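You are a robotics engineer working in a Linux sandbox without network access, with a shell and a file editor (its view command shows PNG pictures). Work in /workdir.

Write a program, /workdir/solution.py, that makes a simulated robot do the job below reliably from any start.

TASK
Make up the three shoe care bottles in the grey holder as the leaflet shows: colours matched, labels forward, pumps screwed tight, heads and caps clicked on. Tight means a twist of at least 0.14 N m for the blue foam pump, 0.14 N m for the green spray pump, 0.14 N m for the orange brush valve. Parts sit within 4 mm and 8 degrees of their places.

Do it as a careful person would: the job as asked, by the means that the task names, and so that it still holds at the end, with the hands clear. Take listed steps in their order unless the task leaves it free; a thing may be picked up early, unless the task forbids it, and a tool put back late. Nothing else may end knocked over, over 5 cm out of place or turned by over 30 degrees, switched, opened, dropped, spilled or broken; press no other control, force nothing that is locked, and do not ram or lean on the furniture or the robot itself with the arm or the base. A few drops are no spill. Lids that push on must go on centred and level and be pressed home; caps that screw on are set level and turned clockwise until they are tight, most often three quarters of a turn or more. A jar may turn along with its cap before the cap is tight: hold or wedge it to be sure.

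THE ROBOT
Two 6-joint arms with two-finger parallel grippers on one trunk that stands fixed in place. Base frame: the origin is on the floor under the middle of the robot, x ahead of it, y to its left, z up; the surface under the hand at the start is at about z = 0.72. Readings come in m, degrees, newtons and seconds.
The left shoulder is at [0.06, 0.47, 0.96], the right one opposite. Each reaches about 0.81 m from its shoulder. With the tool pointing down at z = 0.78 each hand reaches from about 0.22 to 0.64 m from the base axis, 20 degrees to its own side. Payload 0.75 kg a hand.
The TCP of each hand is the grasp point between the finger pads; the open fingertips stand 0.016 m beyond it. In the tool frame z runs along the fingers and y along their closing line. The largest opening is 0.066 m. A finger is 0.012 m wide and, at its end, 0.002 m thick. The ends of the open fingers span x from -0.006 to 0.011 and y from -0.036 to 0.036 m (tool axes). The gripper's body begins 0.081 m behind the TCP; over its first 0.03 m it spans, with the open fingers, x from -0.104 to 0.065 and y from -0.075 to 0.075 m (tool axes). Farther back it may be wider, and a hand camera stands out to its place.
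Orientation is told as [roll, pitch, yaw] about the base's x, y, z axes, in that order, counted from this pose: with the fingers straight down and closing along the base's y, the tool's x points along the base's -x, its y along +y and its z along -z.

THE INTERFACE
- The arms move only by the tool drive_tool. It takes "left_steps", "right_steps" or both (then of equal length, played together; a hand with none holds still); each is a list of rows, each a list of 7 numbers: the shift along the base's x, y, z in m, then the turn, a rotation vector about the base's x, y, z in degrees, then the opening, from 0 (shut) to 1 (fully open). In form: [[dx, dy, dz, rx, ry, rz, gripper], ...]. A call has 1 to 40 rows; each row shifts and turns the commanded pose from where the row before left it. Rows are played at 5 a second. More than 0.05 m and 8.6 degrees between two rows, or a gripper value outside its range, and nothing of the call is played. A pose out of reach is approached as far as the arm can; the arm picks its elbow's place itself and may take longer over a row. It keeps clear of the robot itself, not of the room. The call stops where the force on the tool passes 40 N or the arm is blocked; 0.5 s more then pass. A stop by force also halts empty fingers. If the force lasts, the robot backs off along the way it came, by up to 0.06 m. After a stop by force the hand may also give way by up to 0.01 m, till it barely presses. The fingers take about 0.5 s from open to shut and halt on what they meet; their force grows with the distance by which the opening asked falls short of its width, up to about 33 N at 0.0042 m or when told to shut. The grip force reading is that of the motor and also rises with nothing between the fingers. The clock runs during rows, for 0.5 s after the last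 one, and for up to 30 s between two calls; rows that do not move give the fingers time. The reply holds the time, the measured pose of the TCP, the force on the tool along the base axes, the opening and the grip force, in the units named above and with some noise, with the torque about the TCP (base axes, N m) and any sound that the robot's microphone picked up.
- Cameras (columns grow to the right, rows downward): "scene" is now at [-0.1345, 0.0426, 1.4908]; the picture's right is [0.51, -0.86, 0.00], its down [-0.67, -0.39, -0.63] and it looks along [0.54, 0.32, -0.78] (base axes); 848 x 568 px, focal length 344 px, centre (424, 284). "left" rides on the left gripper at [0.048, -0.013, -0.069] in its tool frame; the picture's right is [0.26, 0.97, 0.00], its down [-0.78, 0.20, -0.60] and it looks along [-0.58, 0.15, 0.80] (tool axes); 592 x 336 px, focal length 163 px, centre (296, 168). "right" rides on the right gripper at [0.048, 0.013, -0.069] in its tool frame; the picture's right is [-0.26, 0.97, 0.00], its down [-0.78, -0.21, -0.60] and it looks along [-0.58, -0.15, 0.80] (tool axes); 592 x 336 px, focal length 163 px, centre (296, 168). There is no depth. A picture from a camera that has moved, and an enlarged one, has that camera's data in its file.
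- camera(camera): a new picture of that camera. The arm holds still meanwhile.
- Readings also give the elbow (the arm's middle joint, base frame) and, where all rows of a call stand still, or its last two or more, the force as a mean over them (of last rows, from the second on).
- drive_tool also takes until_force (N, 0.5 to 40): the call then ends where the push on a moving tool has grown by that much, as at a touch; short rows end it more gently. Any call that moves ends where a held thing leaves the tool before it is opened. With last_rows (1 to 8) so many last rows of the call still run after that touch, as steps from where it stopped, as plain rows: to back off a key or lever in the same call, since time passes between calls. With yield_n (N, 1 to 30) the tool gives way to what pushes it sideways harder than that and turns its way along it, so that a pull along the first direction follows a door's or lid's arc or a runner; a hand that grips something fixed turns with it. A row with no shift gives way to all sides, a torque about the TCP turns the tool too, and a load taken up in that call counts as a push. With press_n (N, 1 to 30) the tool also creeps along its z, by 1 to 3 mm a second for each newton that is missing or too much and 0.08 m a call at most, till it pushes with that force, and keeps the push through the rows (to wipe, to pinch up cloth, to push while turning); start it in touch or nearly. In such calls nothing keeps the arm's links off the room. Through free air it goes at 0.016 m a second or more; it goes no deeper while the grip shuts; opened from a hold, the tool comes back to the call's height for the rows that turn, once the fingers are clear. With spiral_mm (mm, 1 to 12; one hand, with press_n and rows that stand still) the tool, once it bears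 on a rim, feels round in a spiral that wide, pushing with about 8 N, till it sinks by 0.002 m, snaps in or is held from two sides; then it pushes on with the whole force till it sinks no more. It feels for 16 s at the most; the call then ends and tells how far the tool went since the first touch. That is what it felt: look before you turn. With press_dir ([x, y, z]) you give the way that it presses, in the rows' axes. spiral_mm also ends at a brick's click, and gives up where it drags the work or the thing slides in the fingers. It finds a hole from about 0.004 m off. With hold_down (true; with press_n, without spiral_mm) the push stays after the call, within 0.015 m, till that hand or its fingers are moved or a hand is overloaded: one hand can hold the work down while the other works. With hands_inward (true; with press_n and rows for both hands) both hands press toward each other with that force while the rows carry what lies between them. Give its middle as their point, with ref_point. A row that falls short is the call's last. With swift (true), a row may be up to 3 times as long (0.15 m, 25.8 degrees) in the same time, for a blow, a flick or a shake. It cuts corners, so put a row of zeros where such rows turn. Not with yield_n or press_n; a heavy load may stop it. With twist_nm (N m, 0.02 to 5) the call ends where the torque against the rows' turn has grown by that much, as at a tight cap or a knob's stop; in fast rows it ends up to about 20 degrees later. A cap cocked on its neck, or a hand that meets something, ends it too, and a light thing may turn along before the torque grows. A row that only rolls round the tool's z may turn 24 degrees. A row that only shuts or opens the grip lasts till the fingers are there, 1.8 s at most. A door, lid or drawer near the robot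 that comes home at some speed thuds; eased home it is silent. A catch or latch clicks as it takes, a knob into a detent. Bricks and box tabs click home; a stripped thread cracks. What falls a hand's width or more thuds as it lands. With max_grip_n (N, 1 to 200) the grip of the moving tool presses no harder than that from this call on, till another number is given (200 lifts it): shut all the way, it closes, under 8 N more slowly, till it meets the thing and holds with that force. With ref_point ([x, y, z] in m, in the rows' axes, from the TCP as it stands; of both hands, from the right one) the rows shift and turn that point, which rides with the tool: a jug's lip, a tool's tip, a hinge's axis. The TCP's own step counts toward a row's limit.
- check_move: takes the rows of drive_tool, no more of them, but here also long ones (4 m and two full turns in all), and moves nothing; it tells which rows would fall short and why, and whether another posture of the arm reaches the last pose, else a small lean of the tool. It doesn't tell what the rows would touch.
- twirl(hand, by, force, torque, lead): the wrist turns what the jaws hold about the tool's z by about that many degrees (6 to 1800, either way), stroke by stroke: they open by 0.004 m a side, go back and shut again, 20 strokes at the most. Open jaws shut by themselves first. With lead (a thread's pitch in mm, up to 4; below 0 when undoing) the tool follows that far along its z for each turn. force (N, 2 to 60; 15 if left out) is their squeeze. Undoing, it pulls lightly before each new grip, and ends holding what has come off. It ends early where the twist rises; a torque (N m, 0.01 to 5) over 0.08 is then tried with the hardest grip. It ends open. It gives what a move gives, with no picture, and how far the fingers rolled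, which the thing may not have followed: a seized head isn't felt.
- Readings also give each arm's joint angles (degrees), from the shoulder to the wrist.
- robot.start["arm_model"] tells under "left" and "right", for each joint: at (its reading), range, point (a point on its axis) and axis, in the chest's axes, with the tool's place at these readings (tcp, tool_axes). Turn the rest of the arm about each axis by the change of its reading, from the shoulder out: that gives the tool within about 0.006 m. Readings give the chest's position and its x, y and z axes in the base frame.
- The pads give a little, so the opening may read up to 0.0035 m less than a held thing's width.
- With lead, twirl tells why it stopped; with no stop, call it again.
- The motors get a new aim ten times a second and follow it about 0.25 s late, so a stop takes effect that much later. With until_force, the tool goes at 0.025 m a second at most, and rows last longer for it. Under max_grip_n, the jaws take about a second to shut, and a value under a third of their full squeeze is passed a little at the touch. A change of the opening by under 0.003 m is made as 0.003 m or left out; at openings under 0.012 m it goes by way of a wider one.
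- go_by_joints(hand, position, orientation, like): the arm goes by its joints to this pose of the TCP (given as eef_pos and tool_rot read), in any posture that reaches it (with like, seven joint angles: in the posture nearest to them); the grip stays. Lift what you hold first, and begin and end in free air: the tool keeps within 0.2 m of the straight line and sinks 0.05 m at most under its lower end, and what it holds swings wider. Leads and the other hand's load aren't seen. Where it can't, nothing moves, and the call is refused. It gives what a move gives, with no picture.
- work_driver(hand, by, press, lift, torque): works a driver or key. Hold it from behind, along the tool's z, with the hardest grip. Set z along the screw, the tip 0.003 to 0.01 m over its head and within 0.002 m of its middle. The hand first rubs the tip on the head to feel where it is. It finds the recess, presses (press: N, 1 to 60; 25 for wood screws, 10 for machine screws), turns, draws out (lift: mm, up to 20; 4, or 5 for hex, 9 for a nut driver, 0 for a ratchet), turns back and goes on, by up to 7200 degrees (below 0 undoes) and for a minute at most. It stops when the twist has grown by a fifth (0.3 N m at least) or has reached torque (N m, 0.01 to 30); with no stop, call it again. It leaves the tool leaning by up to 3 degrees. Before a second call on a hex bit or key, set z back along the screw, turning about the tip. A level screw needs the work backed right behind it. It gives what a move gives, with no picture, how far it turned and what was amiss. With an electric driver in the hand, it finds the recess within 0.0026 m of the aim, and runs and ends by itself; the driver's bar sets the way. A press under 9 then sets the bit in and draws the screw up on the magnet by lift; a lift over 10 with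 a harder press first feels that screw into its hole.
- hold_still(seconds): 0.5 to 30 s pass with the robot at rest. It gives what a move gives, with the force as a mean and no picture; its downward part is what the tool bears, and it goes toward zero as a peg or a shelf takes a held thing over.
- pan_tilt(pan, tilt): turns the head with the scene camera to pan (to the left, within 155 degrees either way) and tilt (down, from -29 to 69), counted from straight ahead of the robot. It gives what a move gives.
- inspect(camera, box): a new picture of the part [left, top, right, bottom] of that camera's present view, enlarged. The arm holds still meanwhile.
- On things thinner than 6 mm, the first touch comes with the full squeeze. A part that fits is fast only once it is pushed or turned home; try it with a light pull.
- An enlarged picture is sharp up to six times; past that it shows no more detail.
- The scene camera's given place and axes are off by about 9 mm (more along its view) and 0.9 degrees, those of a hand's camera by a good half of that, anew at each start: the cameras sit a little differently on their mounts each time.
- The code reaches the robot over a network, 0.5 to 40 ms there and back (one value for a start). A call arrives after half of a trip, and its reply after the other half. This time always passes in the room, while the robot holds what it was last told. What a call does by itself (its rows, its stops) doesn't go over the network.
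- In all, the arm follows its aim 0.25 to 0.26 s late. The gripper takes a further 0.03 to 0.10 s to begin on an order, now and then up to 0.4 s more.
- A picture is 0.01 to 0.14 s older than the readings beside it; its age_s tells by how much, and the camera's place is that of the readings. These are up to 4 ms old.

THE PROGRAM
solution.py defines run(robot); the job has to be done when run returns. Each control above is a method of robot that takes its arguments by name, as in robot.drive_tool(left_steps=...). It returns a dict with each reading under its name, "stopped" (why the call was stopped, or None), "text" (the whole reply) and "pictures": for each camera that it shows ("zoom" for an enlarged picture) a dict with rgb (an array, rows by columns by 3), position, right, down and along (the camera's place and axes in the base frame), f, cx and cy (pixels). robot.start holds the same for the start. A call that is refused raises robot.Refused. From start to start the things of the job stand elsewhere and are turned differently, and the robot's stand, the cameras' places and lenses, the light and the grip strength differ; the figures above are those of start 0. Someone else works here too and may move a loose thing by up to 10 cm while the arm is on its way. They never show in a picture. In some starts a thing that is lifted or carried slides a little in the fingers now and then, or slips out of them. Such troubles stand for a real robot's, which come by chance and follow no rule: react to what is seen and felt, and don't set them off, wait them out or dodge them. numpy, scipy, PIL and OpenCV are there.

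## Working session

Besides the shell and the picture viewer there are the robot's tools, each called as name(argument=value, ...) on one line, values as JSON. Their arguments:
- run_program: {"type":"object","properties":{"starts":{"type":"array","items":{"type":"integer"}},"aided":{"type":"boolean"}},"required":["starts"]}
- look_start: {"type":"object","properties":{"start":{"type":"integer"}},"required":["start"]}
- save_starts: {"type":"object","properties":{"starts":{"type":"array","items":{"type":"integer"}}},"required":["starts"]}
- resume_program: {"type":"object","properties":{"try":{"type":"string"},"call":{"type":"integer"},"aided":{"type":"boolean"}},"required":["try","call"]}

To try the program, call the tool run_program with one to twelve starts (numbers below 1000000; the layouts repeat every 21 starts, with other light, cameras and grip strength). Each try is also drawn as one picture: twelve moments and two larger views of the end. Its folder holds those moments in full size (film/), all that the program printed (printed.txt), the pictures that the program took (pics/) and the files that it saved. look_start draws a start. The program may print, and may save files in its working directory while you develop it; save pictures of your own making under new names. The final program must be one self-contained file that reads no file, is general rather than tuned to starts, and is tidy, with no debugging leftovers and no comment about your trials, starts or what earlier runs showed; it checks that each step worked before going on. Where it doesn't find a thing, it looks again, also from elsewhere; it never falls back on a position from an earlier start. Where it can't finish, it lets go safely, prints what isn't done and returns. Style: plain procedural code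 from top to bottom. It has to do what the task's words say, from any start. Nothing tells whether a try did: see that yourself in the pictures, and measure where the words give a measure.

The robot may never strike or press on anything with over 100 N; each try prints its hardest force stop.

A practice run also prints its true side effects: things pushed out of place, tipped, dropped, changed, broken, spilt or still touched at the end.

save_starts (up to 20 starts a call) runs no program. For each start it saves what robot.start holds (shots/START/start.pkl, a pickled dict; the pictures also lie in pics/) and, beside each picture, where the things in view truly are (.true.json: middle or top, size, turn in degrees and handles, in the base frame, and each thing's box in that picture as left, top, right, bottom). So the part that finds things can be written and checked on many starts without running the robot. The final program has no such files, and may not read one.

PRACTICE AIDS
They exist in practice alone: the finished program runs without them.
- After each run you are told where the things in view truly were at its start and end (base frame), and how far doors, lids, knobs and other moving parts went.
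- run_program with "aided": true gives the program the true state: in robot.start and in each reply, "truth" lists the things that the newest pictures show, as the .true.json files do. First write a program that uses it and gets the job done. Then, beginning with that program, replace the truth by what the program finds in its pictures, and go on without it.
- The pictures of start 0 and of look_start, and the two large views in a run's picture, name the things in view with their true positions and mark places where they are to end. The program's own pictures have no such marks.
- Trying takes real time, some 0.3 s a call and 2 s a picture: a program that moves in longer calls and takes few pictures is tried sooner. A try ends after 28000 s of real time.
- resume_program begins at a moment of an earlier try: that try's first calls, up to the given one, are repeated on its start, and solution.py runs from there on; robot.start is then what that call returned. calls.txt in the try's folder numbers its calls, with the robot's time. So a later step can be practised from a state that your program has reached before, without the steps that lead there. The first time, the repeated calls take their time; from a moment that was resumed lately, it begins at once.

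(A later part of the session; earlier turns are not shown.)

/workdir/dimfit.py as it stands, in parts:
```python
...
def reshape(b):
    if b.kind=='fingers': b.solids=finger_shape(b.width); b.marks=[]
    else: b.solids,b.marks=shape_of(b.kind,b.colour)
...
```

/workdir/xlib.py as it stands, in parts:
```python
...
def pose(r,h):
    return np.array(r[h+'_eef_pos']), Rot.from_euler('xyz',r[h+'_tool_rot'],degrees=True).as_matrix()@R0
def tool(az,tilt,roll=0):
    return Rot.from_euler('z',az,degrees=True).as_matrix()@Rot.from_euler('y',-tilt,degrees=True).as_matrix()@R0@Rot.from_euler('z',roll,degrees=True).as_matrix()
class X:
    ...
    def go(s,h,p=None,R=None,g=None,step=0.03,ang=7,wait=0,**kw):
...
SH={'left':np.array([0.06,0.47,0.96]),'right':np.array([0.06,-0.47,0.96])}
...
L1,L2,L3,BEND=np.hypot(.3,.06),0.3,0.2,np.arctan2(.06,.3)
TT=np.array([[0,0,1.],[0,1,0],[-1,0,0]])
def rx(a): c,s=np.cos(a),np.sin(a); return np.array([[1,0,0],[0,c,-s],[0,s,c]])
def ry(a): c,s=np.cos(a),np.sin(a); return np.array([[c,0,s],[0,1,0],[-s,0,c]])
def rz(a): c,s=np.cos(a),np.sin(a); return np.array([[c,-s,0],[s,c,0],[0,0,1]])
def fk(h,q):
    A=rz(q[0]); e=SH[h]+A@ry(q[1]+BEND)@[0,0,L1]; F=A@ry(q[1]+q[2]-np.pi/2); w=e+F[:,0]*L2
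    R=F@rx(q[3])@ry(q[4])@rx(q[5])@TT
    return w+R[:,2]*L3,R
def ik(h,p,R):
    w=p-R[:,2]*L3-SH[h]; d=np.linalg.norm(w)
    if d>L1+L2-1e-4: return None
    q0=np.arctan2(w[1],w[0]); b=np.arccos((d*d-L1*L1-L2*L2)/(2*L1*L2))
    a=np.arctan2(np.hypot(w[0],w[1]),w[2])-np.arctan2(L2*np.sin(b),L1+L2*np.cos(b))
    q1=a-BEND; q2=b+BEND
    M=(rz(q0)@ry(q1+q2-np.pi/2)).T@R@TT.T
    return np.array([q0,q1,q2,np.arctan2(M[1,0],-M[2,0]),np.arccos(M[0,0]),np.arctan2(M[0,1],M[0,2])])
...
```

View /workdir/v/a.png

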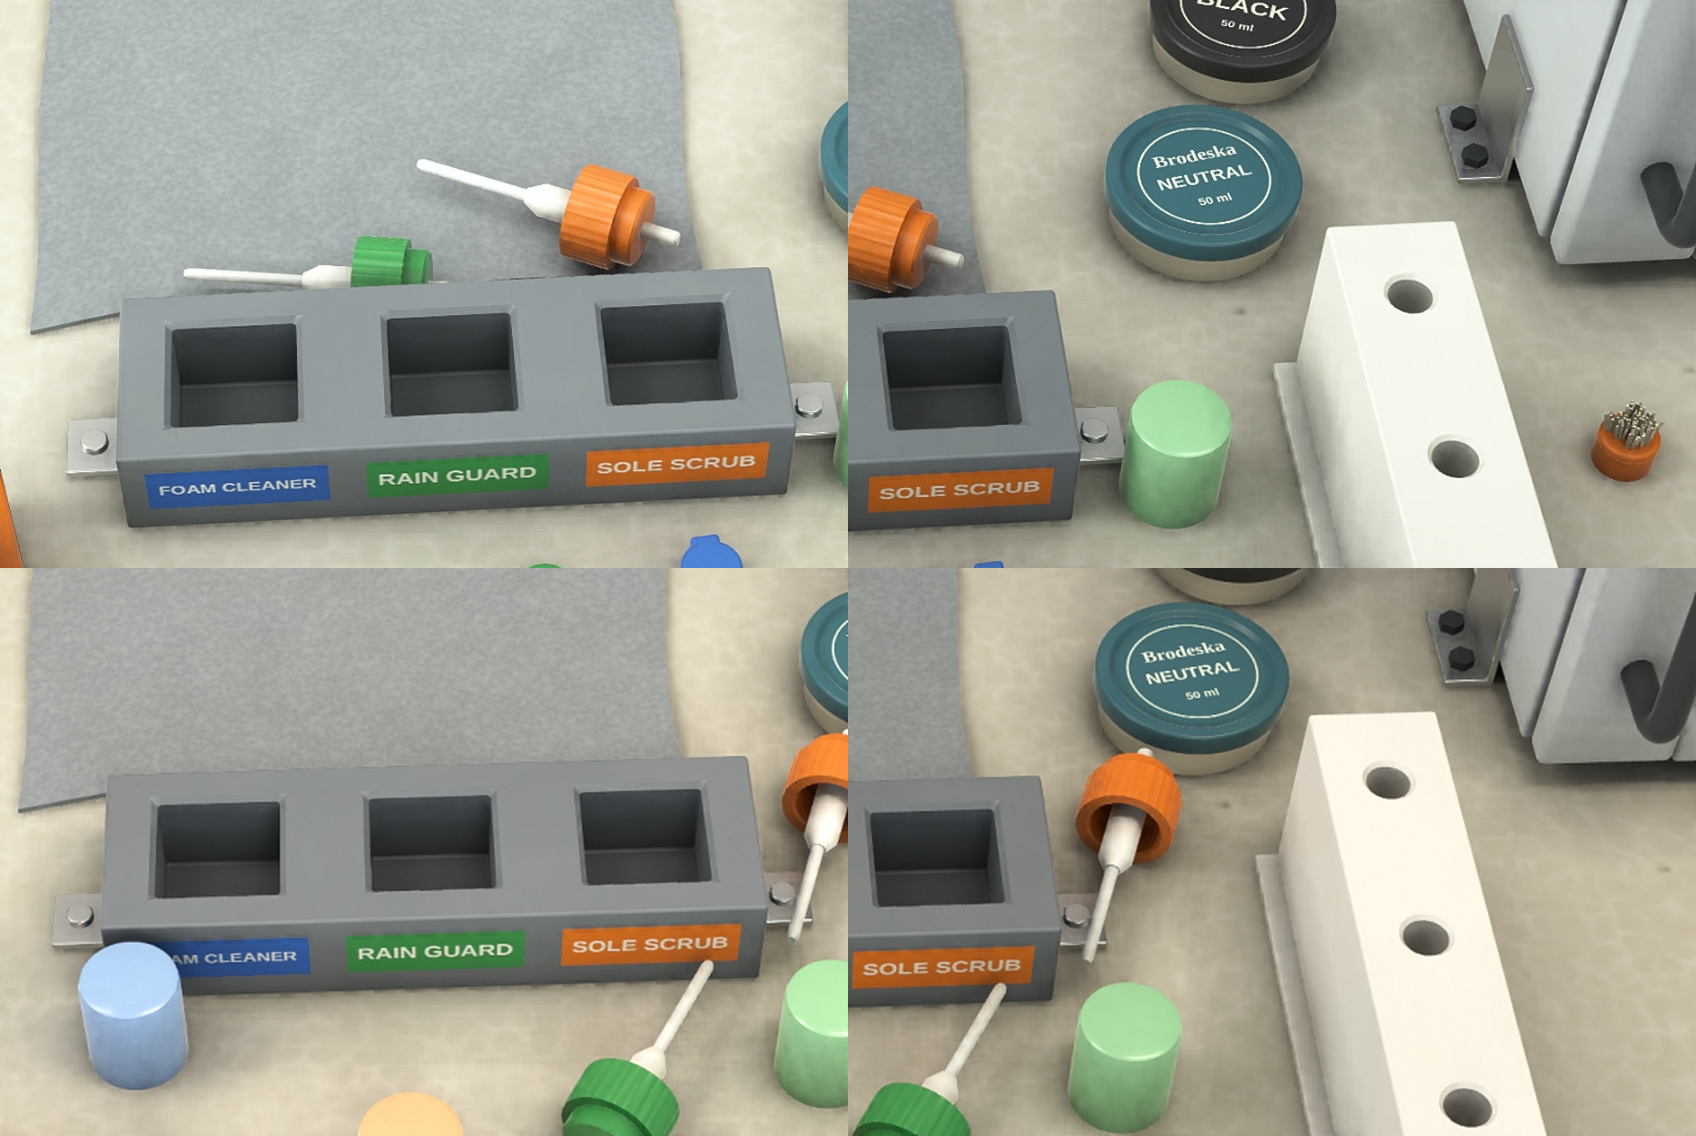

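```bash
cd /workdir && cat > solution.py <<'E'
import sys; sys.path.insert(0,'/workdir')
from xlib import *
def run(robot):
    x=X(robot); log=[]
    h='left'
    x.go(h,[0.36,0.3,1.02],tool(-30,30))
    q=ik(h,*x.cmd[h]); rng=np.random.default_rng(1)
    def to(q,wait=1,tag='',**kw):
        p,R=fk(h,q); r=x.go(h,p,R,wait=wait,**kw)
        log.append((tag,q.copy(),ik(h,*pose(r,h)),r['time'],r[h+'_ft_force'],r[h+'_wrist_torque'],r['stopped']))
    # all joints together, stairs
    for d in [2,0,0,.2,.2,-.2,-.2,-.2,-.2,-.2,-.2,-.2,-.2,-.2,-.2,-.2,-.2,0,0,.3,.3,.3,.3,.3,.3,.3,.3,-3,0,3,0]:
        q=q+np.radians(d); to(q,tag='stair')
    for k in range(4):
        r=robot.hold_still(seconds=3); log.append(('hold',q.copy(),ik(h,*pose(r,h)),r['time'],r[h+'_ft_force'],r[h+'_wrist_torque'],r['stopped']))
    for k in range(14):
        while True:
            s=ik(h,np.array([rng.uniform(.3,.45),rng.uniform(0,.5),rng.uniform(.95,1.0)]),tool(rng.uniform(-80,20),rng.uniform(0,50),rng.uniform(-40,40)))
            if s is not None and s[2]>.5 and abs(s[3])<1.5 and abs(s[5])<2: break
        q=s; to(q,tag='far')
        for sg in (1,-1):
            sgn=rng.choice([-1,1],6) if sg==1 else -sgn
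            q=q+np.radians(3)*sgn; to(q,tag='near')
    pickle.dump(log,open('log.pkl','wb'))
    print(x.r['text'])
E
```

```text
(no output)
```

run_program(starts=[1,3,22], aided=true)

```text
start 1: the program ran to its end; ended at 112 s after 78 calls; force stops 0; side effects: none; picture: runs/006_start1/film.png
truly, at the start (base frame, m): blue bottle middle [0.312, -0.006, 0.771], turned 137.0 degrees; green bottle middle [0.328, 0.149, 0.771], turned 166.0 degrees; orange bottle middle [0.421, 0.154, 0.771], turned 18.0 degrees; blue foam pump middle [0.343, -0.189, 0.737], turned 162.0 degrees; blue foam head middle [0.393, -0.103, 0.729], turned 95.0 degrees; pale blue cap middle [0.315, -0.11, 0.74], turned -72.0 degrees; green spray pump middle [0.526, 0.023, 0.737], turned 167.0 degrees; green spray button middle [0.387, -0.047, 0.729], turned 37.0 degrees; pale green cap middle [0.444, -0.17, 0.74], turned 66.0 degrees; orange brush valve middle [0.558, -0.06, 0.74], turned -24.0 degrees; orange brush head middle [0.447, -0.329, 0.731], turned -60.0 degrees; pale orange cap middle [0.319, -0.369, 0.74], turned 140.0 degrees; neutral polish lid middle [0.57, -0.2, 0.74], turned -80.0 degrees; neutral polish tin middle [0.57, -0.2, 0.731], turned -80.0 degrees; yellow tray middle [0.405, 0.355, 0.731], turned -90.0 degrees; dryer door middle [0.53, -0.517, 0.844], turned to 0.0 degrees (shut 0.0, open 110.0)
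truly, at the end (base frame, m): blue bottle middle [0.312, -0.006, 0.771], turned 137.0 degrees; green bottle middle [0.328, 0.149, 0.771], turned 166.0 degrees; orange bottle middle [0.421, 0.154, 0.771], turned 18.0 degrees; blue foam pump middle [0.343, -0.189, 0.737], turned 162.0 degrees; blue foam head middle [0.393, -0.103, 0.729], turned 95.0 degrees; pale blue cap middle [0.315, -0.11, 0.74], turned -72.0 degrees; green spray pump middle [0.526, 0.023, 0.737], turned 167.0 degrees; green spray button middle [0.387, -0.047, 0.729], turned 37.0 degrees; pale green cap middle [0.444, -0.17, 0.74], turned 66.0 degrees; orange brush valve middle [0.558, -0.06, 0.74], turned -24.0 degrees; orange brush head middle [0.447, -0.329, 0.731], turned -60.0 degrees; pale orange cap middle [0.319, -0.369, 0.74], turned 140.0 degrees; yellow tray middle [0.405, 0.355, 0.731], turned -90.0 degrees; sponge middle [0.58, 0.42, 0.736]; neutral polish lid middle [0.57, -0.2, 0.74], turned -80.0 degrees; neutral polish tin middle [0.57, -0.2, 0.731], turned -80.0 degrees
truly, parts that move: dryer door turns from 0 (shut) to 110 (open) degrees: 0 at the start, 0 to 0 on the way, 0 at the end
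time: 112.1
left_eef_pos: [0.3609, 0.3347, 0.9797]
left_tool_rot: [14.1, -39.9, -44.3]
left_ft_force: [-0.1, 0.5, 1.8]
left_wrist_torque: [-0.04, 0.1, 0.01]
left_width: 0.066
left_grasp_force: 0.0
left_joint angles: [25.1, -25.3, 0.0, 140.6, -3.7, 23.0, -11.3]
left_elbow: [-0.0069, 0.5021, 1.257]
right_eef_pos: [0.3594, -0.2141, 1.0501]
right_tool_rot: [-0.8, 0.7, 0.1]
right_ft_force: [-0.2, -0.3, 0.2]
right_wrist_torque: [-0.02, 0.0, -0.01]
right_width: 0.066
right_grasp_force: 0.0
right_joint angles: [40.6, 7.4, 0.0, 82.7, -0.1, 91.1, 40.4]
right_elbow: [0.1341, -0.4069, 1.2501]
left joints allow a turn about the tool's z of: [160.0, -180.0]
chest position: [0.0001, -0.0001, 0.9599]
chest axes: [[1.0, 0.0, 0.0], [0.0, 1.0, 0.0], [0.0, 0.0, 1.0]]
head pan, tilt: [-10.4, 51.1]

start 3: the program ran to its end; ended at 114 s after 78 calls; force stops 0; side effects: none; picture: runs/006_start3/film.png
truly, at the start (base frame, m): blue bottle middle [0.329, 0.093, 0.771], turned -70.0 degrees; green bottle middle [0.489, 0.201, 0.771], turned -158.0 degrees; orange bottle middle [0.392, 0.176, 0.771], turned -50.0 degrees; blue foam pump middle [0.371, -0.154, 0.737], turned 84.0 degrees; blue foam head middle [0.338, -0.049, 0.729], turned 111.0 degrees; pale blue cap middle [0.459, 0.084, 0.74], turned 28.0 degrees; green spray pump middle [0.431, -0.09, 0.737], turned -30.0 degrees; green spray button middle [0.329, -0.313, 0.729], turned -88.0 degrees; pale green cap middle [0.442, -0.153, 0.74], turned -62.0 degrees; orange brush valve middle [0.535, -0.162, 0.737], turned 161.0 degrees; orange brush head middle [0.39, 0.07, 0.731], turned 157.0 degrees; pale orange cap middle [0.392, -0.009, 0.74], turned 8.0 degrees; neutral polish lid middle [0.62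, -0.2, 0.74], turned -80.0 degrees; yellow tray middle [0.455, 0.355, 0.731], turned -90.0 degrees; neutral polish tin middle [0.62, -0.2, 0.731], turned -80.0 degrees; dryer door middle [0.58, -0.517, 0.844], turned to 0.0 degrees (shut 0.0, open 110.0)
truly, at the end (base frame, m): blue bottle middle [0.329, 0.093, 0.771], turned -70.0 degrees; green bottle middle [0.489, 0.201, 0.771], turned -158.0 degrees; orange bottle middle [0.392, 0.176, 0.771], turned -50.0 degrees; blue foam pump middle [0.371, -0.154, 0.737], turned 84.0 degrees; blue foam head middle [0.338, -0.049, 0.729], turned 111.0 degrees; pale blue cap middle [0.459, 0.084, 0.74], turned 28.0 degrees; green spray pump middle [0.431, -0.09, 0.737], turned -30.0 degrees; green spray button middle [0.329, -0.313, 0.729], turned -88.0 degrees; pale green cap middle [0.442, -0.153, 0.74], turned -62.0 degrees; orange brush valve middle [0.535, -0.162, 0.737], turned 161.0 degrees; orange brush head middle [0.39, 0.07, 0.731], turned 157.0 degrees; pale orange cap middle [0.392, -0.009, 0.74], turned 8.0 degrees; yellow tray middle [0.455, 0.355, 0.731], turned -90.0 degrees; sponge middle [0.63, 0.42, 0.736]; neutral polish lid middle [0.62, -0.2, 0.74], turned -80.0 degrees; neutral polish tin middle [0.62, -0.2, 0.731], turned -80.0 degrees
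truly, parts that move: dryer door turns from 0 (shut) to 110 (open) degrees: 0 at the start, 0 to 0 on the way, 0 at the end
time: 113.9
left_eef_pos: [0.3606, 0.3349, 0.9823]
left_tool_rot: [14.1, -39.9, -44.2]
left_ft_force: [0.6, 0.0, 0.9]
left_wrist_torque: [0.01, 0.03, 0.01]
left_width: 0.0659
left_grasp_force: 0.0
left_joint angles: [25.2, -25.6, 0.0, 140.3, -3.9, 23.5, -11.0]
left_elbow: [-0.0091, 0.5021, 1.256]
right_eef_pos: [0.3465, -0.234, 1.0235]
right_tool_rot: [-0.7, 0.7, 0.2]
right_ft_force: [-0.4, -0.1, 0.3]
right_wrist_torque: [0.0, 0.0, 0.03]
right_width: 0.0659
right_grasp_force: 0.2
right_joint angles: [39.5, 3.3, 0.0, 92.9, -0.1, 84.8, 39.2]
right_elbow: [0.1191, -0.4209, 1.2559]
left joints allow a turn about the tool's z of: [160.0, -180.0]
chest position: [-0.0001, 0.0001, 0.96]
chest axes: [[1.0, 0.0, 0.0], [0.0, 1.0, 0.0], [0.0, 0.0, 1.0]]
head pan, tilt: [-21.0, 60.0]

start 22: the program ran to its end; ended at 112 s after 78 calls; force stops 0; side effects: none; picture: runs/006_start22/film.png
truly, at the start (base frame, m): blue bottle middle [0.312, -0.006, 0.771], turned 137.0 degrees; green bottle middle [0.328, 0.149, 0.771], turned 166.0 degrees; orange bottle middle [0.421, 0.154, 0.771], turned 18.0 degrees; blue foam pump middle [0.343, -0.189, 0.737], turned 162.0 degrees; blue foam head middle [0.393, -0.103, 0.729], turned 95.0 degrees; pale blue cap middle [0.315, -0.11, 0.74], turned -72.0 degrees; green spray pump middle [0.526, 0.023, 0.737], turned 167.0 degrees; green spray button middle [0.387, -0.047, 0.729], turned 37.0 degrees; pale green cap middle [0.444, -0.17, 0.74], turned 66.0 degrees; orange brush valve middle [0.558, -0.06, 0.74], turned -24.0 degrees; orange brush head middle [0.447, -0.329, 0.731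], turned -60.0 degrees; pale orange cap middle [0.319, -0.369, 0.74], turned 140.0 degrees; yellow tray middle [0.405, 0.355, 0.731], turned -90.0 degrees; neutral polish lid middle [0.57, -0.2, 0.74], turned -80.0 degrees; neutral polish tin middle [0.57, -0.2, 0.731], turned -80.0 degrees; dryer door middle [0.53, -0.517, 0.844], turned to 0.0 degrees (shut 0.0, open 110.0)
truly, at the end (base frame, m): blue bottle middle [0.312, -0.006, 0.771], turned 137.0 degrees; green bottle middle [0.328, 0.149, 0.771], turned 166.0 degrees; orange bottle middle [0.421, 0.154, 0.771], turned 18.0 degrees; blue foam pump middle [0.343, -0.189, 0.737], turned 162.0 degrees; blue foam head middle [0.393, -0.103, 0.729], turned 95.0 degrees; pale blue cap middle [0.315, -0.11, 0.74], turned -72.0 degrees; green spray pump middle [0.526, 0.023, 0.737], turned 167.0 degrees; green spray button middle [0.387, -0.047, 0.729], turned 37.0 degrees; pale green cap middle [0.444, -0.17, 0.74], turned 66.0 degrees; orange brush valve middle [0.558, -0.06, 0.74], turned -24.0 degrees; orange brush head middle [0.447, -0.329, 0.731], turned -60.0 degrees; pale orange cap middle [0.319, -0.369, 0.74], turned 140.0 degrees; yellow tray middle [0.405, 0.355, 0.731], turned -90.0 degrees; sponge middle [0.58, 0.42, 0.736]; neutral polish lid middle [0.57, -0.2, 0.74], turned -80.0 degrees; neutral polish tin middle [0.57, -0.2, 0.731], turned -80.0 degrees
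truly, parts that move: dryer door turns from 0 (shut) to 110 (open) degrees: 0 at the start, 0 to 0 on the way, 0 at the end
time: 112.0
left_eef_pos: [0.3613, 0.3341, 0.9807]
left_tool_rot: [14.3, -39.8, -44.7]
left_ft_force: [0.2, -0.9, 1.3]
left_wrist_torque: [0.02, 0.06, 0.03]
left_width: 0.066
left_grasp_force: 0.0
left_joint angles: [25.2, -25.4, 0.0, 140.4, -3.6, 23.2, -11.6]
left_elbow: [-0.0079, 0.5021, 1.2571]
right_eef_pos: [0.3505, -0.2285, 1.0429]
right_tool_rot: [-0.8, 1.0, 0.1]
right_ft_force: [0.7, 0.3, 0.8]
right_wrist_torque: [-0.01, -0.03, -0.01]
right_width: 0.066
right_grasp_force: 0.0
right_joint angles: [39.7, 4.4, 0.0, 87.9, 0.1, 89.0, 39.6]
right_elbow: [0.1231, -0.417, 1.255]
left joints allow a turn about the tool's z of: [160.0, -180.0]
chest position: [-0.0001, -0.0, 0.9598]
chest axes: [[1.0, 0.0, 0.0], [0.0, 1.0, 0.0], [0.0, 0.0, 1.0]]
head pan, tilt: [-22.9, 47.6]
```

```bash
cd /workdir && python3 - <<'E'
import pickle,numpy as np
np.set_printoptions(precision=2,suppress=True,linewidth=170)
from xlib import *
for s in (1,):
    L=pickle.load(open(f'runs/006_start{s}/log.pkl','rb'))
    prev=None
    for tag,qc,q,t,F,T,st in L:
        if prev is not None and (tag!='far'):
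            print(tag[:2],np.degrees(qc-q),'mv',np.degrees(q-prev).round(1),F)
        prev=q
E
```

```text
st [-1.23  0.68  0.84  2.37 -1.08 -2.56] mv [ 0.   0.  -0.   0.   0.1 -0. ] [0.1, -1.1, -0.4]
st [-1.24  0.7   0.79  2.38 -1.05 -2.58] mv [ 0.  -0.   0.1 -0.  -0.   0. ] [-0.4, -0.6, 0.1]
st [-1.06  0.8   0.67  2.25 -0.9  -2.38] mv [0.  0.1 0.3 0.3 0.1 0. ] [0.0, -0.4, 0.0]
st [-0.94  0.69  0.7   2.22 -0.7  -2.21] mv [ 0.1  0.3  0.2  0.2 -0.   0. ] [-0.1, 0.6, 1.0]
st [-1.13  0.47  0.51  2.21 -1.01 -2.44] mv [-0.   0.  -0.  -0.2  0.1  0. ] [0.0, -0.1, 1.2]
st [-1.36  0.27  0.29  2.05 -0.99 -2.69] mv [ 0.   0.   0.  -0.  -0.2  0.1] [1.7, 0.0, 0.3]
st [-1.43  0.13  0.08  2.22 -1.18 -2.82] mv [-0.1 -0.1  0.  -0.4 -0.  -0.1] [0.1, -0.1, -0.1]
st [-1.3  -0.06 -0.14  2.13 -1.18 -2.78] mv [-0.3 -0.   0.  -0.1 -0.2 -0.2] [-0.6, -0.6, -0.8]
st [-1.13 -0.17 -0.23  1.84 -1.09 -2.67] mv [-0.4 -0.1 -0.1  0.1 -0.3 -0.3] [0.0, 0.2, -1.5]
st [-1.22  0.05 -0.41  1.97 -1.05 -2.42] mv [-0.1 -0.4 -0.  -0.3 -0.2 -0.4] [0.0, -0.5, -0.5]
st [-0.94 -0.2  -0.26  1.75 -1.15 -2.07] mv [-0.5  0.1 -0.4  0.  -0.1 -0.6] [0.6, 0.5, -1.9]
st [-1.01 -0.33 -0.23  2.09 -0.98 -2.15] mv [-0.1 -0.1 -0.2 -0.5 -0.4 -0.1] [-0.6, -0.7, -1.9]
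st [-0.84 -0.38 -0.11  1.83 -1.25 -1.96] mv [-0.4 -0.2 -0.3  0.1  0.1 -0.4] [0.2, 0.0, -1.3]
st [-0.59 -0.19 -0.29  1.62 -0.86 -1.84] mv [-0.4 -0.4 -0.   0.  -0.6 -0.3] [0.4, 0.2, -1.3]
st [-0.76 -0.2  -0.38  2.   -0.67 -1.87] mv [-0.  -0.2 -0.1 -0.6 -0.4 -0.2] [0.6, -0.1, -1.7]
st [-0.96 -0.15 -0.38  1.82 -0.82 -2.08] mv [ 0.  -0.2 -0.2 -0.  -0.1  0. ] [0.7, 0.2, -0.3]
st [-0.95 -0.17 -0.33  1.82 -0.85 -2.07] mv [-0.   0.  -0.1  0.   0.  -0. ] [0.2, 0.2, -1.1]
st [-0.95 -0.13 -0.34  1.82 -0.79 -2.06] mv [-0.  -0.   0.  -0.  -0.1 -0. ] [-0.5, -0.4, -0.9]
st [-0.68  0.13  0.03  1.64 -0.7  -1.9 ] mv [ 0.   0.  -0.1  0.5  0.2  0.1] [0.5, 0.0, -0.8]
st [-0.68  0.43  0.3   2.1  -0.78 -1.98] mv [ 0.3 -0.   0.  -0.2  0.4  0.4] [-0.2, -0.5, -0.1]
st [-0.37  0.72  0.55  2.01 -0.91 -1.67] mv [-0.   0.   0.   0.4  0.4 -0. ] [0.6, 0.0, 1.5]
st [-0.52  0.82  0.38  1.92 -0.81 -1.61] mv [0.5 0.2 0.5 0.4 0.2 0.2] [0.4, 0.1, 0.0]
st [-0.52  1.07  0.5   2.07 -0.97 -1.5 ] mv [0.3 0.  0.2 0.1 0.5 0.2] [0.0, -0.4, 0.5]
st [-0.37  0.75  0.78  1.73 -1.29 -1.22] mv [0.2 0.6 0.  0.6 0.6 0. ] [-0.6, 0.1, 1.1]
st [-0.82  0.76  0.73  1.98 -0.91 -2.23] mv [ 0.7  0.3  0.3  0.1 -0.1  1.3] [-0.1, -0.3, 0.6]
st [-0.79  0.93  0.59  2.3  -1.04 -2.23] mv [ 0.3  0.1  0.4 -0.   0.4  0.3] [-0.1, 0.1, 0.8]
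st [-0.82 -0.18 -0.46  1.54 -0.81 -1.99] mv [-3.  -1.9 -2.  -2.2 -3.2 -3.2] [-0.3, -0.7, -1.2]
st [-0.76 -0.18 -0.39  1.5  -0.77 -1.91] mv [-0.1 -0.  -0.1  0.  -0.  -0.1] [0.5, 0.7, -1.0]
st [-1.09  0.81  0.13  2.47 -0.36 -2.61] mv [3.3 2.  2.5 2.  2.6 3.7] [-0.8, -0.2, 0.7]
st [-0.96  0.76  0.13  2.16 -0.59 -2.39] mv [-0.1  0.   0.   0.3  0.2 -0.2] [-0.4, -0.6, 0.2]
ho [-0.96  0.74  0.07  2.14 -0.61 -2.39] mv [0.  0.  0.1 0.  0.  0. ] [0.1, -0.5, 0.4]
ho [-1.    0.74 -0.01  2.17 -0.53 -2.44] mv [ 0.   0.   0.1 -0.  -0.1  0.1] [0.8, 0.0, -0.3]
ho [-1.    0.71 -0.01  2.15 -0.59 -2.43] mv [-0.   0.   0.   0.   0.1 -0. ] [-0.9, -0.5, 1.1]
ho [-0.98  0.72 -0.07  2.09 -0.55 -2.28] mv [-0.  -0.   0.1  0.1 -0.  -0.2] [-0.6, -0.1, -0.2]
ne [-0.66  1.37 -0.75  0.79 -0.61 -0.73] mv [-2.4  2.8 -2.7 -2.6  2.9  2.2] [-2.8, 1.2, -1.2]
ne [-0.15  0.3   0.66  1.06 -0.95 -1.55] mv [ 2.5 -1.9  1.6  2.7 -2.7 -2.2] [1.8, -0.2, 0.5]
ne [-1.97  0.34  0.87  0.61 -2.9  -1.36] mv [-2.  -3.2  2.8 -2.7 -2.1 -2.2] [1.1, 0.3, 1.1]
ne [-1.54  0.69 -0.32  1.58 -2.35 -1.55] mv [ 2.6  2.7 -1.8  2.   2.4  3.2] [-1.3, 0.3, -0.4]
ne [-0.65  0.07 -0.09  2.76 -1.44 -2.4 ] mv [ 2.9  3.2 -3.4  2.5 -2.4  3.6] [-1.3, 1.1, -0.6]
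ne [-0.68 -0.89  0.75  1.65 -1.17 -2.17] mv [-3.  -2.   2.2 -1.9  2.7 -3.2] [2.4, -2.3, 0.1]
ne [-0.5   0.76 -0.9   0.93 -0.07 -0.3 ] mv [-2.9  2.9 -2.9  2.6  2.9  2.4] [-1.8, 3.3, -0.4]
ne [-0.18 -0.79  0.16  0.53 -0.25 -0.63] mv [ 2.7 -1.5  1.9 -2.6 -2.8 -2.7] [1.1, -3.6, 0.3]
ne [-1.14 -0.05  1.59 -0.12 -3.28  0.16] mv [-2.6  2.4  2.9 -2.8 -3.   2.7] [-0.2, -0.3, 1.2]
ne [-0.39 -0.82  0.6   0.37 -2.73 -0.39] mv [ 2.3 -2.2 -2.   2.5  2.4 -2.4] [0.9, 0.1, -1.4]
ne [-0.5   0.15  0.69  0.13 -2.12 -0.07] mv [ 3.1  3.2  2.3 -3.1  2.3  2.8] [-0.2, -0.3, 1.7]
ne [-1.03 -1.04  0.4   0.53 -2.71 -0.56] mv [-2.5 -1.8 -2.7  2.6 -2.4 -2.5] [0.8, 0.1, -2.0]
ne [ 0.5  -0.12 -1.51 -0.96  0.87  0.67] mv [ 2.5 -2.1  2.9 -2.9  2.6  1.9] [1.3, -3.9, 0.5]
ne [ 0.28  0.8  -1.56 -0.56  0.18 -0.09] mv [-2.8  2.1 -3.   2.6 -2.3 -2.2] [-0.2, 1.3, 0.5]
ne [-0.42  0.45  0.9  -0.37 -2.74  0.18] mv [ 2.6  3.   2.3 -2.6 -3.2 -2.7] [0.0, -0.3, 1.3]
ne [-0.77 -0.58  0.14 -0.12 -2.56  0.77] mv [-2.7 -2.  -2.2  2.8  2.8  2.4] [1.6, 0.8, -1.1]
ne [-0.4  -0.28  1.1  -0.04 -3.42  0.72] mv [ 2.7  3.1 -3.1  2.9 -2.8  2.5] [-2.3, 0.8, 0.6]
ne [-0.82 -1.51  1.7  -0.26 -2.97  0.1 ] mv [-2.6 -1.8  2.4 -2.8  2.6 -2.4] [3.5, -0.5, -0.3]
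ne [-0.8  -0.2  -0.06  0.93 -0.85 -1.06] mv [-2.5 -2.8 -2.4 -2.9  3.  -2.9] [0.5, -0.9, -1.9]
ne [-0.92  1.08  1.    1.58 -1.61 -1.19] mv [ 3.1  1.7  1.9  2.3 -2.2  3.1] [-0.4, -0.3, 1.5]
ne [-0.52 -0.94 -0.64  1.41 -1.12 -0.91] mv [ 2.9 -1.8 -2.8  2.9  2.8 -2.5] [0.2, -0.8, -1.1]
ne [-0.42  0.59 -0.24  1.02 -0.74 -0.36] mv [-3.1  1.5  2.6 -2.6 -3.4  2.5] [-0.3, -0.4, 0.1]
ne [-1.09  0.61  0.14  1.95  0.24 -2.79] mv [-2.6 -3.3  3.   3.   2.8 -3.2] [1.6, -2.1, 0.5]
ne [-0.53  1.38 -0.77  1.92 -0.2  -2.16] mv [ 2.4  2.2 -2.1 -3.  -2.6  2.4] [-2.1, 0.4, -0.4]
ne [-0.57  0.48  0.04  0.97 -1.4  -1.01] mv [-3.2  3.   2.  -2.7 -2.9 -2.5] [0.6, -0.3, 1.2]
ne [-0.13 -1.73  0.02  1.47 -1.66  0.15] mv [ 2.6 -0.8 -3.   2.5  3.3  1.8] [-0.5, 0.4, -1.2]
ne [-1.11  0.59 -0.51  5.26 -1.07 -5.89] mv [ 2.9 -2.2 -2.1 -2.5  2.  -3.4] [-0.6, 0.2, -1.8]
ne [-1.35  1.42  0.45  5.7  -1.63 -5.66] mv [-2.8  2.2  2.   2.6 -2.4  2.8] [-0.1, 0.5, 1.8]
```

```bash
cd /workdir && cat > fr1.py <<'E'
import pickle,numpy as np
np.set_printoptions(precision=2,suppress=True,linewidth=170)
from xlib import *
from scipy.optimize import least_squares
def chain(h,q):
    R1=rz(q[0]); s=SH[h]; e=s+R1@ry(q[1]+BEND)@[0,0,L1]; F=R1@ry(q[1]+q[2]-np.pi/2); w=e+F[:,0]*.3
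    G=F@rx(q[3]); T=G@ry(q[4]); tcp=w+T[:,0]*.2
    return np.array([s,s,e,w,w,w]),np.array([[0,0,1],R1[:,1],R1[:,1],F[:,0],G[:,1],T[:,0]]),e,w,tcp,T@rx(q[5])@TT
def grav(h,q):
    P,Ax,e,w,tcp,R=chain(h,q); s=P[0]
    masses=[((s+e)/2,.8,2),((e+w)/2,.75,3),(w+R[:,2]*.085-R[:,0]*0.012,.75,6)]
    return np.array([sum(m*9.81*np.cross(c-P[j],[0,0,-1])@Ax[j] for c,m,top in masses if j<top) for j in range(6)])
h='left'
for s in (1,3,22):
    L=pickle.load(open(f'runs/006_start{s}/log.pkl','rb'))
    Q=np.array([l[2] for l in L]); QC=np.array([l[1] for l in L]); sel=[i for i in range(1,len(L)) if np.abs(QC[i]-QC[i-1]).min()>.03]
    SG_=np.sign(QC[1:]-QC[:-1]); G=np.array([grav(h,q) for q in Q])
    def cmd(p,i):
        P,R=fk(h,QC[i]); return ik(h,P+p[:3]/1000,R@Rot.from_rotvec(np.radians(p[3:6])).as_matrix())
    def res(p):
        return np.concatenate([np.degrees(cmd(p,i)-Q[i])-p[6:12]*SG_[i-1]+p[12:18]*G[i]-p[18:24]*SG_[i-1]*np.abs(G[i]) for i in sel]+[p[12:]*.1])
    o=least_squares(res,np.zeros(24)); p=o.x
    print(s,'off',p[:6],'fric',p[6:12],'sag',p[12:18],'loadfric',p[18:],'res',o.fun[:-12].reshape(-1,6).std(0))
    if s==1:
        for i in range(1,len(L)): print(L[i][0][:2],np.degrees(cmd(p,i)-Q[i]),np.degrees(QC[i]-QC[i-1]).round(1),G[i].round(1)[1:5],L[i][4])
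E
python3 fr1.py
```

```text
1 off [-0.5   0.9   8.53  0.95 -0.75 -0.04] fric [ 0.16  0.06 -1.19  0.17  0.13  0.21] sag [ 0.    0.15  0.19  0.04 -0.03  1.47] loadfric [ 0.    0.1   0.48 -0.12  0.33  0.27] res [0.19 0.33 0.41 0.22 0.31 0.3 ]
st [-0.29 -0.35  0.22  0.53 -0.12 -0.52] [0. 0. 0. 0. 0. 0.] [2.8 3.5 0.  0.3] [0.1, -1.1, -0.4]
st [-0.3  -0.34  0.17  0.53 -0.08 -0.54] [0. 0. 0. 0. 0. 0.] [2.8 3.5 0.  0.3] [-0.4, -0.6, 0.1]
st [-0.12 -0.24  0.05  0.41  0.07 -0.34] [0.2 0.2 0.2 0.2 0.2 0.2] [2.8 3.5 0.  0.3] [0.0, -0.4, 0.0]
st [ 0.01 -0.36  0.08  0.39  0.28 -0.17] [0.2 0.2 0.2 0.2 0.2 0.2] [2.8 3.5 0.  0.3] [-0.1, 0.6, 1.0]
st [-0.18 -0.57 -0.11  0.37 -0.03 -0.39] [-0.2 -0.2 -0.2 -0.2 -0.2 -0.2] [2.8 3.5 0.  0.3] [0.0, -0.1, 1.2]
st [-0.42 -0.76 -0.33  0.2  -0.03 -0.65] [-0.2 -0.2 -0.2 -0.2 -0.2 -0.2] [2.8 3.5 0.  0.3] [1.7, 0.0, 0.3]
st [-0.49 -0.89 -0.54  0.36 -0.22 -0.78] [-0.2 -0.2 -0.2 -0.2 -0.2 -0.2] [2.8 3.5 0.  0.3] [0.1, -0.1, -0.1]
st [-0.36 -1.07 -0.77  0.26 -0.23 -0.74] [-0.2 -0.2 -0.2 -0.2 -0.2 -0.2] [2.8 3.5 0.  0.3] [-0.6, -0.6, -0.8]
st [-0.2  -1.16 -0.85 -0.03 -0.15 -0.63] [-0.2 -0.2 -0.2 -0.2 -0.2 -0.2] [2.8 3.5 0.  0.3] [0.0, 0.2, -1.5]
st [-0.29 -0.93 -1.04  0.09 -0.13 -0.38] [-0.2 -0.2 -0.2 -0.2 -0.2 -0.2] [2.8 3.5 0.  0.3] [0.0, -0.5, -0.5]
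st [-0.01 -1.18 -0.89 -0.14 -0.23 -0.03] [-0.2 -0.2 -0.2 -0.2 -0.2 -0.2] [2.8 3.5 0.  0.3] [0.6, 0.5, -1.9]
st [-0.09 -1.29 -0.87  0.2  -0.07 -0.11] [-0.2 -0.2 -0.2 -0.2 -0.2 -0.2] [2.8 3.5 0.  0.4] [-0.6, -0.7, -1.9]
st [ 0.09 -1.33 -0.75 -0.08 -0.35  0.08] [-0.2 -0.2 -0.2 -0.2 -0.2 -0.2] [2.8 3.6 0.  0.4] [0.2, 0.0, -1.3]
st [ 0.33 -1.13 -0.93 -0.29  0.03  0.2 ] [-0.2 -0.2 -0.2 -0.2 -0.2 -0.2] [2.8 3.6 0.  0.4] [0.4, 0.2, -1.3]
st [ 0.16 -1.12 -1.03  0.08  0.21  0.17] [-0.2 -0.2 -0.2 -0.2 -0.2 -0.2] [2.7 3.6 0.  0.4] [0.6, -0.1, -1.7]
st [-0.04 -1.06 -1.03 -0.1   0.05 -0.04] [-0.2 -0.2 -0.2 -0.2 -0.2 -0.2] [2.7 3.6 0.  0.4] [0.7, 0.2, -0.3]
st [-0.03 -1.08 -0.98 -0.11  0.02 -0.03] [0. 0. 0. 0. 0. 0.] [2.7 3.6 0.  0.4] [0.2, 0.2, -1.1]
st [-0.03 -1.04 -0.99 -0.11  0.08 -0.02] [0. 0. 0. 0. 0. 0.] [2.7 3.6 0.  0.4] [-0.5, -0.4, -0.9]
st [ 0.24 -0.8  -0.61 -0.28  0.19  0.14] [0.3 0.3 0.3 0.3 0.3 0.3] [2.7 3.6 0.  0.4] [0.5, 0.0, -0.8]
st [ 0.24 -0.52 -0.34  0.2   0.12  0.06] [0.3 0.3 0.3 0.3 0.3 0.3] [2.7 3.6 0.  0.4] [-0.2, -0.5, -0.1]
st [ 0.56 -0.25 -0.08  0.11  0.01  0.37] [0.3 0.3 0.3 0.3 0.3 0.3] [2.7 3.6 0.  0.4] [0.6, 0.0, 1.5]
st [ 0.42 -0.17 -0.25  0.03  0.12  0.43] [0.3 0.3 0.3 0.3 0.3 0.3] [2.7 3.6 0.  0.4] [0.4, 0.1, 0.0]
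st [ 0.42  0.07 -0.13  0.2  -0.03  0.54] [0.3 0.3 0.3 0.3 0.3 0.3] [2.7 3.6 0.  0.4] [0.0, -0.4, 0.5]
st [ 0.57 -0.27  0.15 -0.13 -0.34  0.82] [0.3 0.3 0.3 0.3 0.3 0.3] [2.8 3.5 0.  0.3] [-0.6, 0.1, 1.1]
st [ 0.12 -0.28  0.11  0.13  0.05 -0.19] [0.3 0.3 0.3 0.3 0.3 0.3] [2.8 3.5 0.  0.3] [-0.1, -0.3, 0.6]
st [ 0.15 -0.13 -0.02  0.47 -0.05 -0.19] [0.3 0.3 0.3 0.3 0.3 0.3] [2.8 3.5 0.  0.3] [-0.1, 0.1, 0.8]
st [ 0.09 -1.06 -1.11 -0.41  0.03  0.05] [-3. -3. -3. -3. -3. -3.] [2.7 3.6 0.  0.4] [-0.3, -0.7, -1.2]
st [ 0.15 -1.06 -1.05 -0.45  0.07  0.12] [0. 0. 0. 0. 0. 0.] [2.7 3.6 0.  0.4] [0.5, 0.7, -1.0]
st [-0.14 -0.25 -0.49  0.64  0.63 -0.57] [3. 3. 3. 3. 3. 3.] [2.8 3.5 0.  0.3] [-0.8, -0.2, 0.7]
st [-0.01 -0.3  -0.49  0.32  0.4  -0.35] [0. 0. 0. 0. 0. 0.] [2.8 3.5 0.  0.3] [-0.4, -0.6, 0.2]
ho [-0.02 -0.31 -0.55  0.31  0.37 -0.35] [0. 0. 0. 0. 0. 0.] [2.8 3.5 0.  0.3] [0.1, -0.5, 0.4]
ho [-0.06 -0.32 -0.62  0.33  0.45 -0.4 ] [0. 0. 0. 0. 0. 0.] [2.8 3.5 0.  0.3] [0.8, 0.0, -0.3]
ho [-0.05 -0.35 -0.63  0.32  0.39 -0.39] [0. 0. 0. 0. 0. 0.] [2.8 3.5 0.  0.3] [-0.9, -0.5, 1.1]
ho [-0.03 -0.33 -0.68  0.26  0.43 -0.24] [0. 0. 0. 0. 0. 0.] [2.8 3.5 0.  0.3] [-0.6, -0.1, -0.2]
fa [ 0.55 -0.21 -0.71  0.14 -0.17 -0.22] [ 25.1   4.3   0.4   3.6   3.4 -29. ] [ 3.   3.3 -0.1  0.2] [-1.6, 0.0, -0.6]
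ne [-0.03  0.01 -1.   -0.14 -0.07  0.41] [-3.  3. -3. -3.  3.  3.] [ 3.2  3.3 -0.   0.2] [-2.8, 1.2, -1.2]
ne [ 0.5  -1.07  0.38  0.05 -0.43 -0.23] [ 3. -3.  3.  3. -3. -3.] [ 3.1  3.3 -0.1  0.2] [1.8, -0.2, 0.5]
fa [ 0.65 -0.51 -0.24 -0.22  0.57  0.65] [  1.7 -21.3  19.9 -45.1  -5.7  79. ] [1.1 3.4 0.3 0.2] [1.5, -0.1, 1.0]
ne [-0.23 -0.44  0.02 -0.52 -0.33 -0.11] [-3. -3.  3. -3. -3. -3.] [0.9 3.5 0.3 0.2] [1.1, 0.3, 1.1]
ne [ 0.1   0.01 -1.23  0.45  0.19 -0.34] [ 3.  3. -3.  3.  3.  3.] [1.1 3.4 0.3 0.2] [-1.3, 0.3, -0.4]
fa [-0.04 -0.38 -1.46  0.28  0.78  0.02] [-51.2  35.7 -39.8  39.2   1.7 -14. ] [4.7 3.5 0.1 0.3] [-1.1, 0.8, -0.4]
ne [ 0.04 -0.51 -1.11  0.61  0.25 -0.32] [ 3.  3. -3.  3. -3.  3.] [5.  3.5 0.1 0.3] [-1.3, 1.1, -0.6]
ne [ 0.04 -1.51 -0.19 -0.3   0.45 -0.31] [-3. -3.  3. -3.  3. -3.] [4.8 3.5 0.1 0.3] [2.4, -2.3, 0.1]
fa [-0.08 -0.4  -0.73 -0.16 -0.12 -0.43] [ -4.   20.  -33.3   3.   32.3 -56.6] [ 6.4  3.4 -0.   0.1] [-2.0, 3.3, -0.6]
ne [-0.18 -0.31 -0.86  0.16 -0.03  0.16] [-3.  3. -3.  3.  3.  3.] [ 6.6  3.4 -0.1  0.1] [-1.8, 3.3, -0.4]
ne [ 0.13 -1.84  0.2  -0.21 -0.24 -0.2 ] [ 3. -3.  3. -3. -3. -3.] [ 6.5  3.4 -0.   0.1] [1.1, -3.6, 0.3]
fa [ 0.18 -0.93  0.05 -0.27 -0.33  0.12] [ 29.6 -38.7  58.6 -34.7 -32.6 111.6] [2.7 3.3 0.3 0.1] [1.7, -1.9, 0.3]
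ne [-0.25 -0.56  0.32 -0.18 -0.35  0.18] [-3.  3.  3. -3. -3.  3.] [2.8 3.1 0.3 0.1] [-0.2, -0.3, 1.2]
ne [ 0.51 -1.13 -0.81  0.03  0.17 -0.14] [ 3. -3. -3.  3.  3. -3.] [2.7 3.2 0.3 0.1] [0.9, 0.1, -1.4]
fa [ 0.43 -0.09 -1.11 -0.2  -0.2  -0.2 ] [  5.6   7.7  -6.5 -11.6  -5.8  -7.3] [3.4 3.3 0.3 0.1] [-2.2, 1.3, -0.3]
ne [ 0.35 -0.38 -0.29  0.09  0.41 -0.22] [ 3.  3.  3. -3.  3.  3.] [3.5 3.1 0.3 0. ] [-0.2, -0.3, 1.7]
ne [-0.15 -1.45 -0.73  0.25 -0.14 -0.47] [-3. -3. -3.  3. -3. -3.] [3.5 3.3 0.3 0.1] [0.8, 0.1, -2.0]
fa [-0.15 -0.39 -1.07 -0.18  0.11 -0.44] [ -53.5   33.1  -43.6   89.2   30.1 -182.2] [ 6.4  3.3 -0.5 -0. ] [-0.4, 3.2, -1.1]
ne [ 0.3  -1.33 -1.01 -0.29  0.6   0.77] [ 3. -3.  3. -3.  3.  3.] [ 6.2  3.2 -0.5 -0.1] [1.3, -3.9, 0.5]
ne [ 0.08 -0.4  -0.97  0.17 -0.14 -0.07] [-3.  3. -3.  3. -3. -3.] [ 6.4  3.3 -0.5 -0. ] [-0.2, 1.3, 0.5]
fa [-0.16  0.36 -1.33  0.11 -0.13  0.13] [ 81.  -29.6  40.9 -81.5 -16.9 204. ] [ 3.5  3.1  0.4 -0. ] [-1.8, -0.7, -0.8]
ne [ 0.28  0.14 -0.43 -0.17  0.03 -0.21] [ 3.  3.  3. -3. -3. -3.] [ 3.7  3.   0.3 -0. ] [0.0, -0.3, 1.3]
ne [-0.12 -0.7  -1.41 -0.    0.28  0.4 ] [-3. -3. -3.  3.  3.  3.] [ 3.6  3.1  0.3 -0. ] [1.6, 0.8, -1.1]
fa [-0.25 -0.22 -0.59 -0.15 -0.46 -0.16] [-30.6  14.3 -20.    1.9  -1.8  -4.4] [5.2 3.3 0.3 0.1] [-1.8, 1.3, -0.4]
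ne [ 0.06 -0.36 -0.55 -0.03 -0.58  0.36] [ 3.  3. -3.  3. -3.  3.] [5.5 3.3 0.3 0.1] [-2.3, 0.8, 0.6]
ne [-0.33 -1.59  0.12 -0.32 -0.23 -0.25] [-3. -3.  3. -3.  3. -3.] [5.3 3.3 0.3 0.1] [3.5, -0.5, -0.3]
fa [ 0.57 -1.12 -0.01 -0.09  0.18  0.32] [  5.2 -19.2  19.7  35.1  12.6 -99.9] [3.2 3.2 0.  0.1] [2.7, -1.6, 0.4]
ne [ 0.05 -1.21 -0.72 -0.19  0.13  0.07] [-3. -3. -3. -3.  3. -3.] [3.  3.3 0.  0.1] [0.5, -0.9, -1.9]
ne [-0.04 -0.06  0.41  0.42 -0.55  0.12] [ 3.  3.  3.  3. -3.  3.] [3.1 3.3 0.  0.1] [-0.4, -0.3, 1.5]
fa [-0.13 -0.36 -1.01  0.03 -0.21  0.29] [-27.1  35.8 -48.   -9.    4.3  25.5] [6.8 3.5 0.1 0.2] [-1.7, 2.7, -0.5]
ne [ 0.03 -1.38 -1.49  0.08 -0.02 -0.18] [ 3. -3. -3.  3.  3. -3.] [6.6 3.5 0.1 0.2] [0.2, -0.8, -1.1]
ne [ 0.11  0.03 -0.84 -0.28  0.33  0.37] [-3.  3.  3. -3. -3.  3.] [6.7 3.5 0.1 0.2] [-0.3, -0.4, 0.1]
fa [-0.01 -1.08 -0.11  0.29  0.06 -0.73] [ 12.7 -32.5  48.4  36.3 -27.  -61.2] [ 3.6  3.4 -0.2  0.3] [2.5, -1.2, 0.7]
ne [-0.46 -0.86 -0.11  0.38  0.28 -0.58] [-3. -3.  3.  3.  3. -3.] [ 3.3  3.3 -0.2  0.2] [1.6, -2.1, 0.5]
ne [ 0.1  -0.02 -0.97  0.22 -0.18  0.08] [ 3.  3. -3. -3. -3.  3.] [ 3.5  3.4 -0.2  0.3] [-2.1, 0.4, -0.4]
fa [-0.26  0.3  -2.28 -0.    0.65  0.15] [ -6.7  34.8 -50.8 -36.   27.2  87.7] [6.9 3.4 0.2 0.1] [-2.8, 1.8, 0.3]
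ne [-0.05  0.08 -0.84 -0.25  0.28 -0.34] [-3.  3.  3. -3. -3. -3.] [7.  3.3 0.2 0.1] [0.6, -0.3, 1.2]
ne [ 0.39 -1.9  -1.28  0.23  0.26  0.81] [ 3. -3. -3.  3.  3.  3.] [7.  3.4 0.2 0.1] [-0.5, 0.4, -1.2]
fa [ 0.07  0.08 -0.25  0.1  -0.91 -0.05] [ 12.7 -50.7  69.5  16.9 -49.8 -50.9] [2.1 3.5 0.  0.5] [1.8, -0.9, 0.5]
ne [ 0.16 -0.5  -1.21  0.44 -0.02 -0.61] [ 3. -3. -3. -3.  3. -3.] [2.  3.6 0.  0.5] [-0.6, 0.2, -1.8]
ne [-0.07  0.14 -0.2   0.01 -0.42  0.62] [-3.  3.  3.  3. -3.  3.] [2.1 3.5 0.  0.5] [-0.1, 0.5, 1.8]
3 off [-0.73 -0.96 10.72  1.05 -0.91 -0.02] fric [ 0.25  0.13 -1.13  0.15  0.08  0.26] sag [ 0.    0.14  0.19  0.66  0.88 -1.89] loadfric [ 0.    0.09  0.47 -0.12 -0.11 -0.81] res [0.15 0.24 0.27 0.21 0.26 0.33]
22 off [-0.62 -0.41  8.78  1.01 -0.85  0.05] fric [ 0.17  0.15 -0.47  0.11  0.05  0.32] sag [0.   0.15 0.17 0.47 0.73 0.72] loadfric [ 0.    0.08  0.28 -0.04  0.2  -1.82] res [0.14 0.25 0.26 0.22 0.22 0.31]
```

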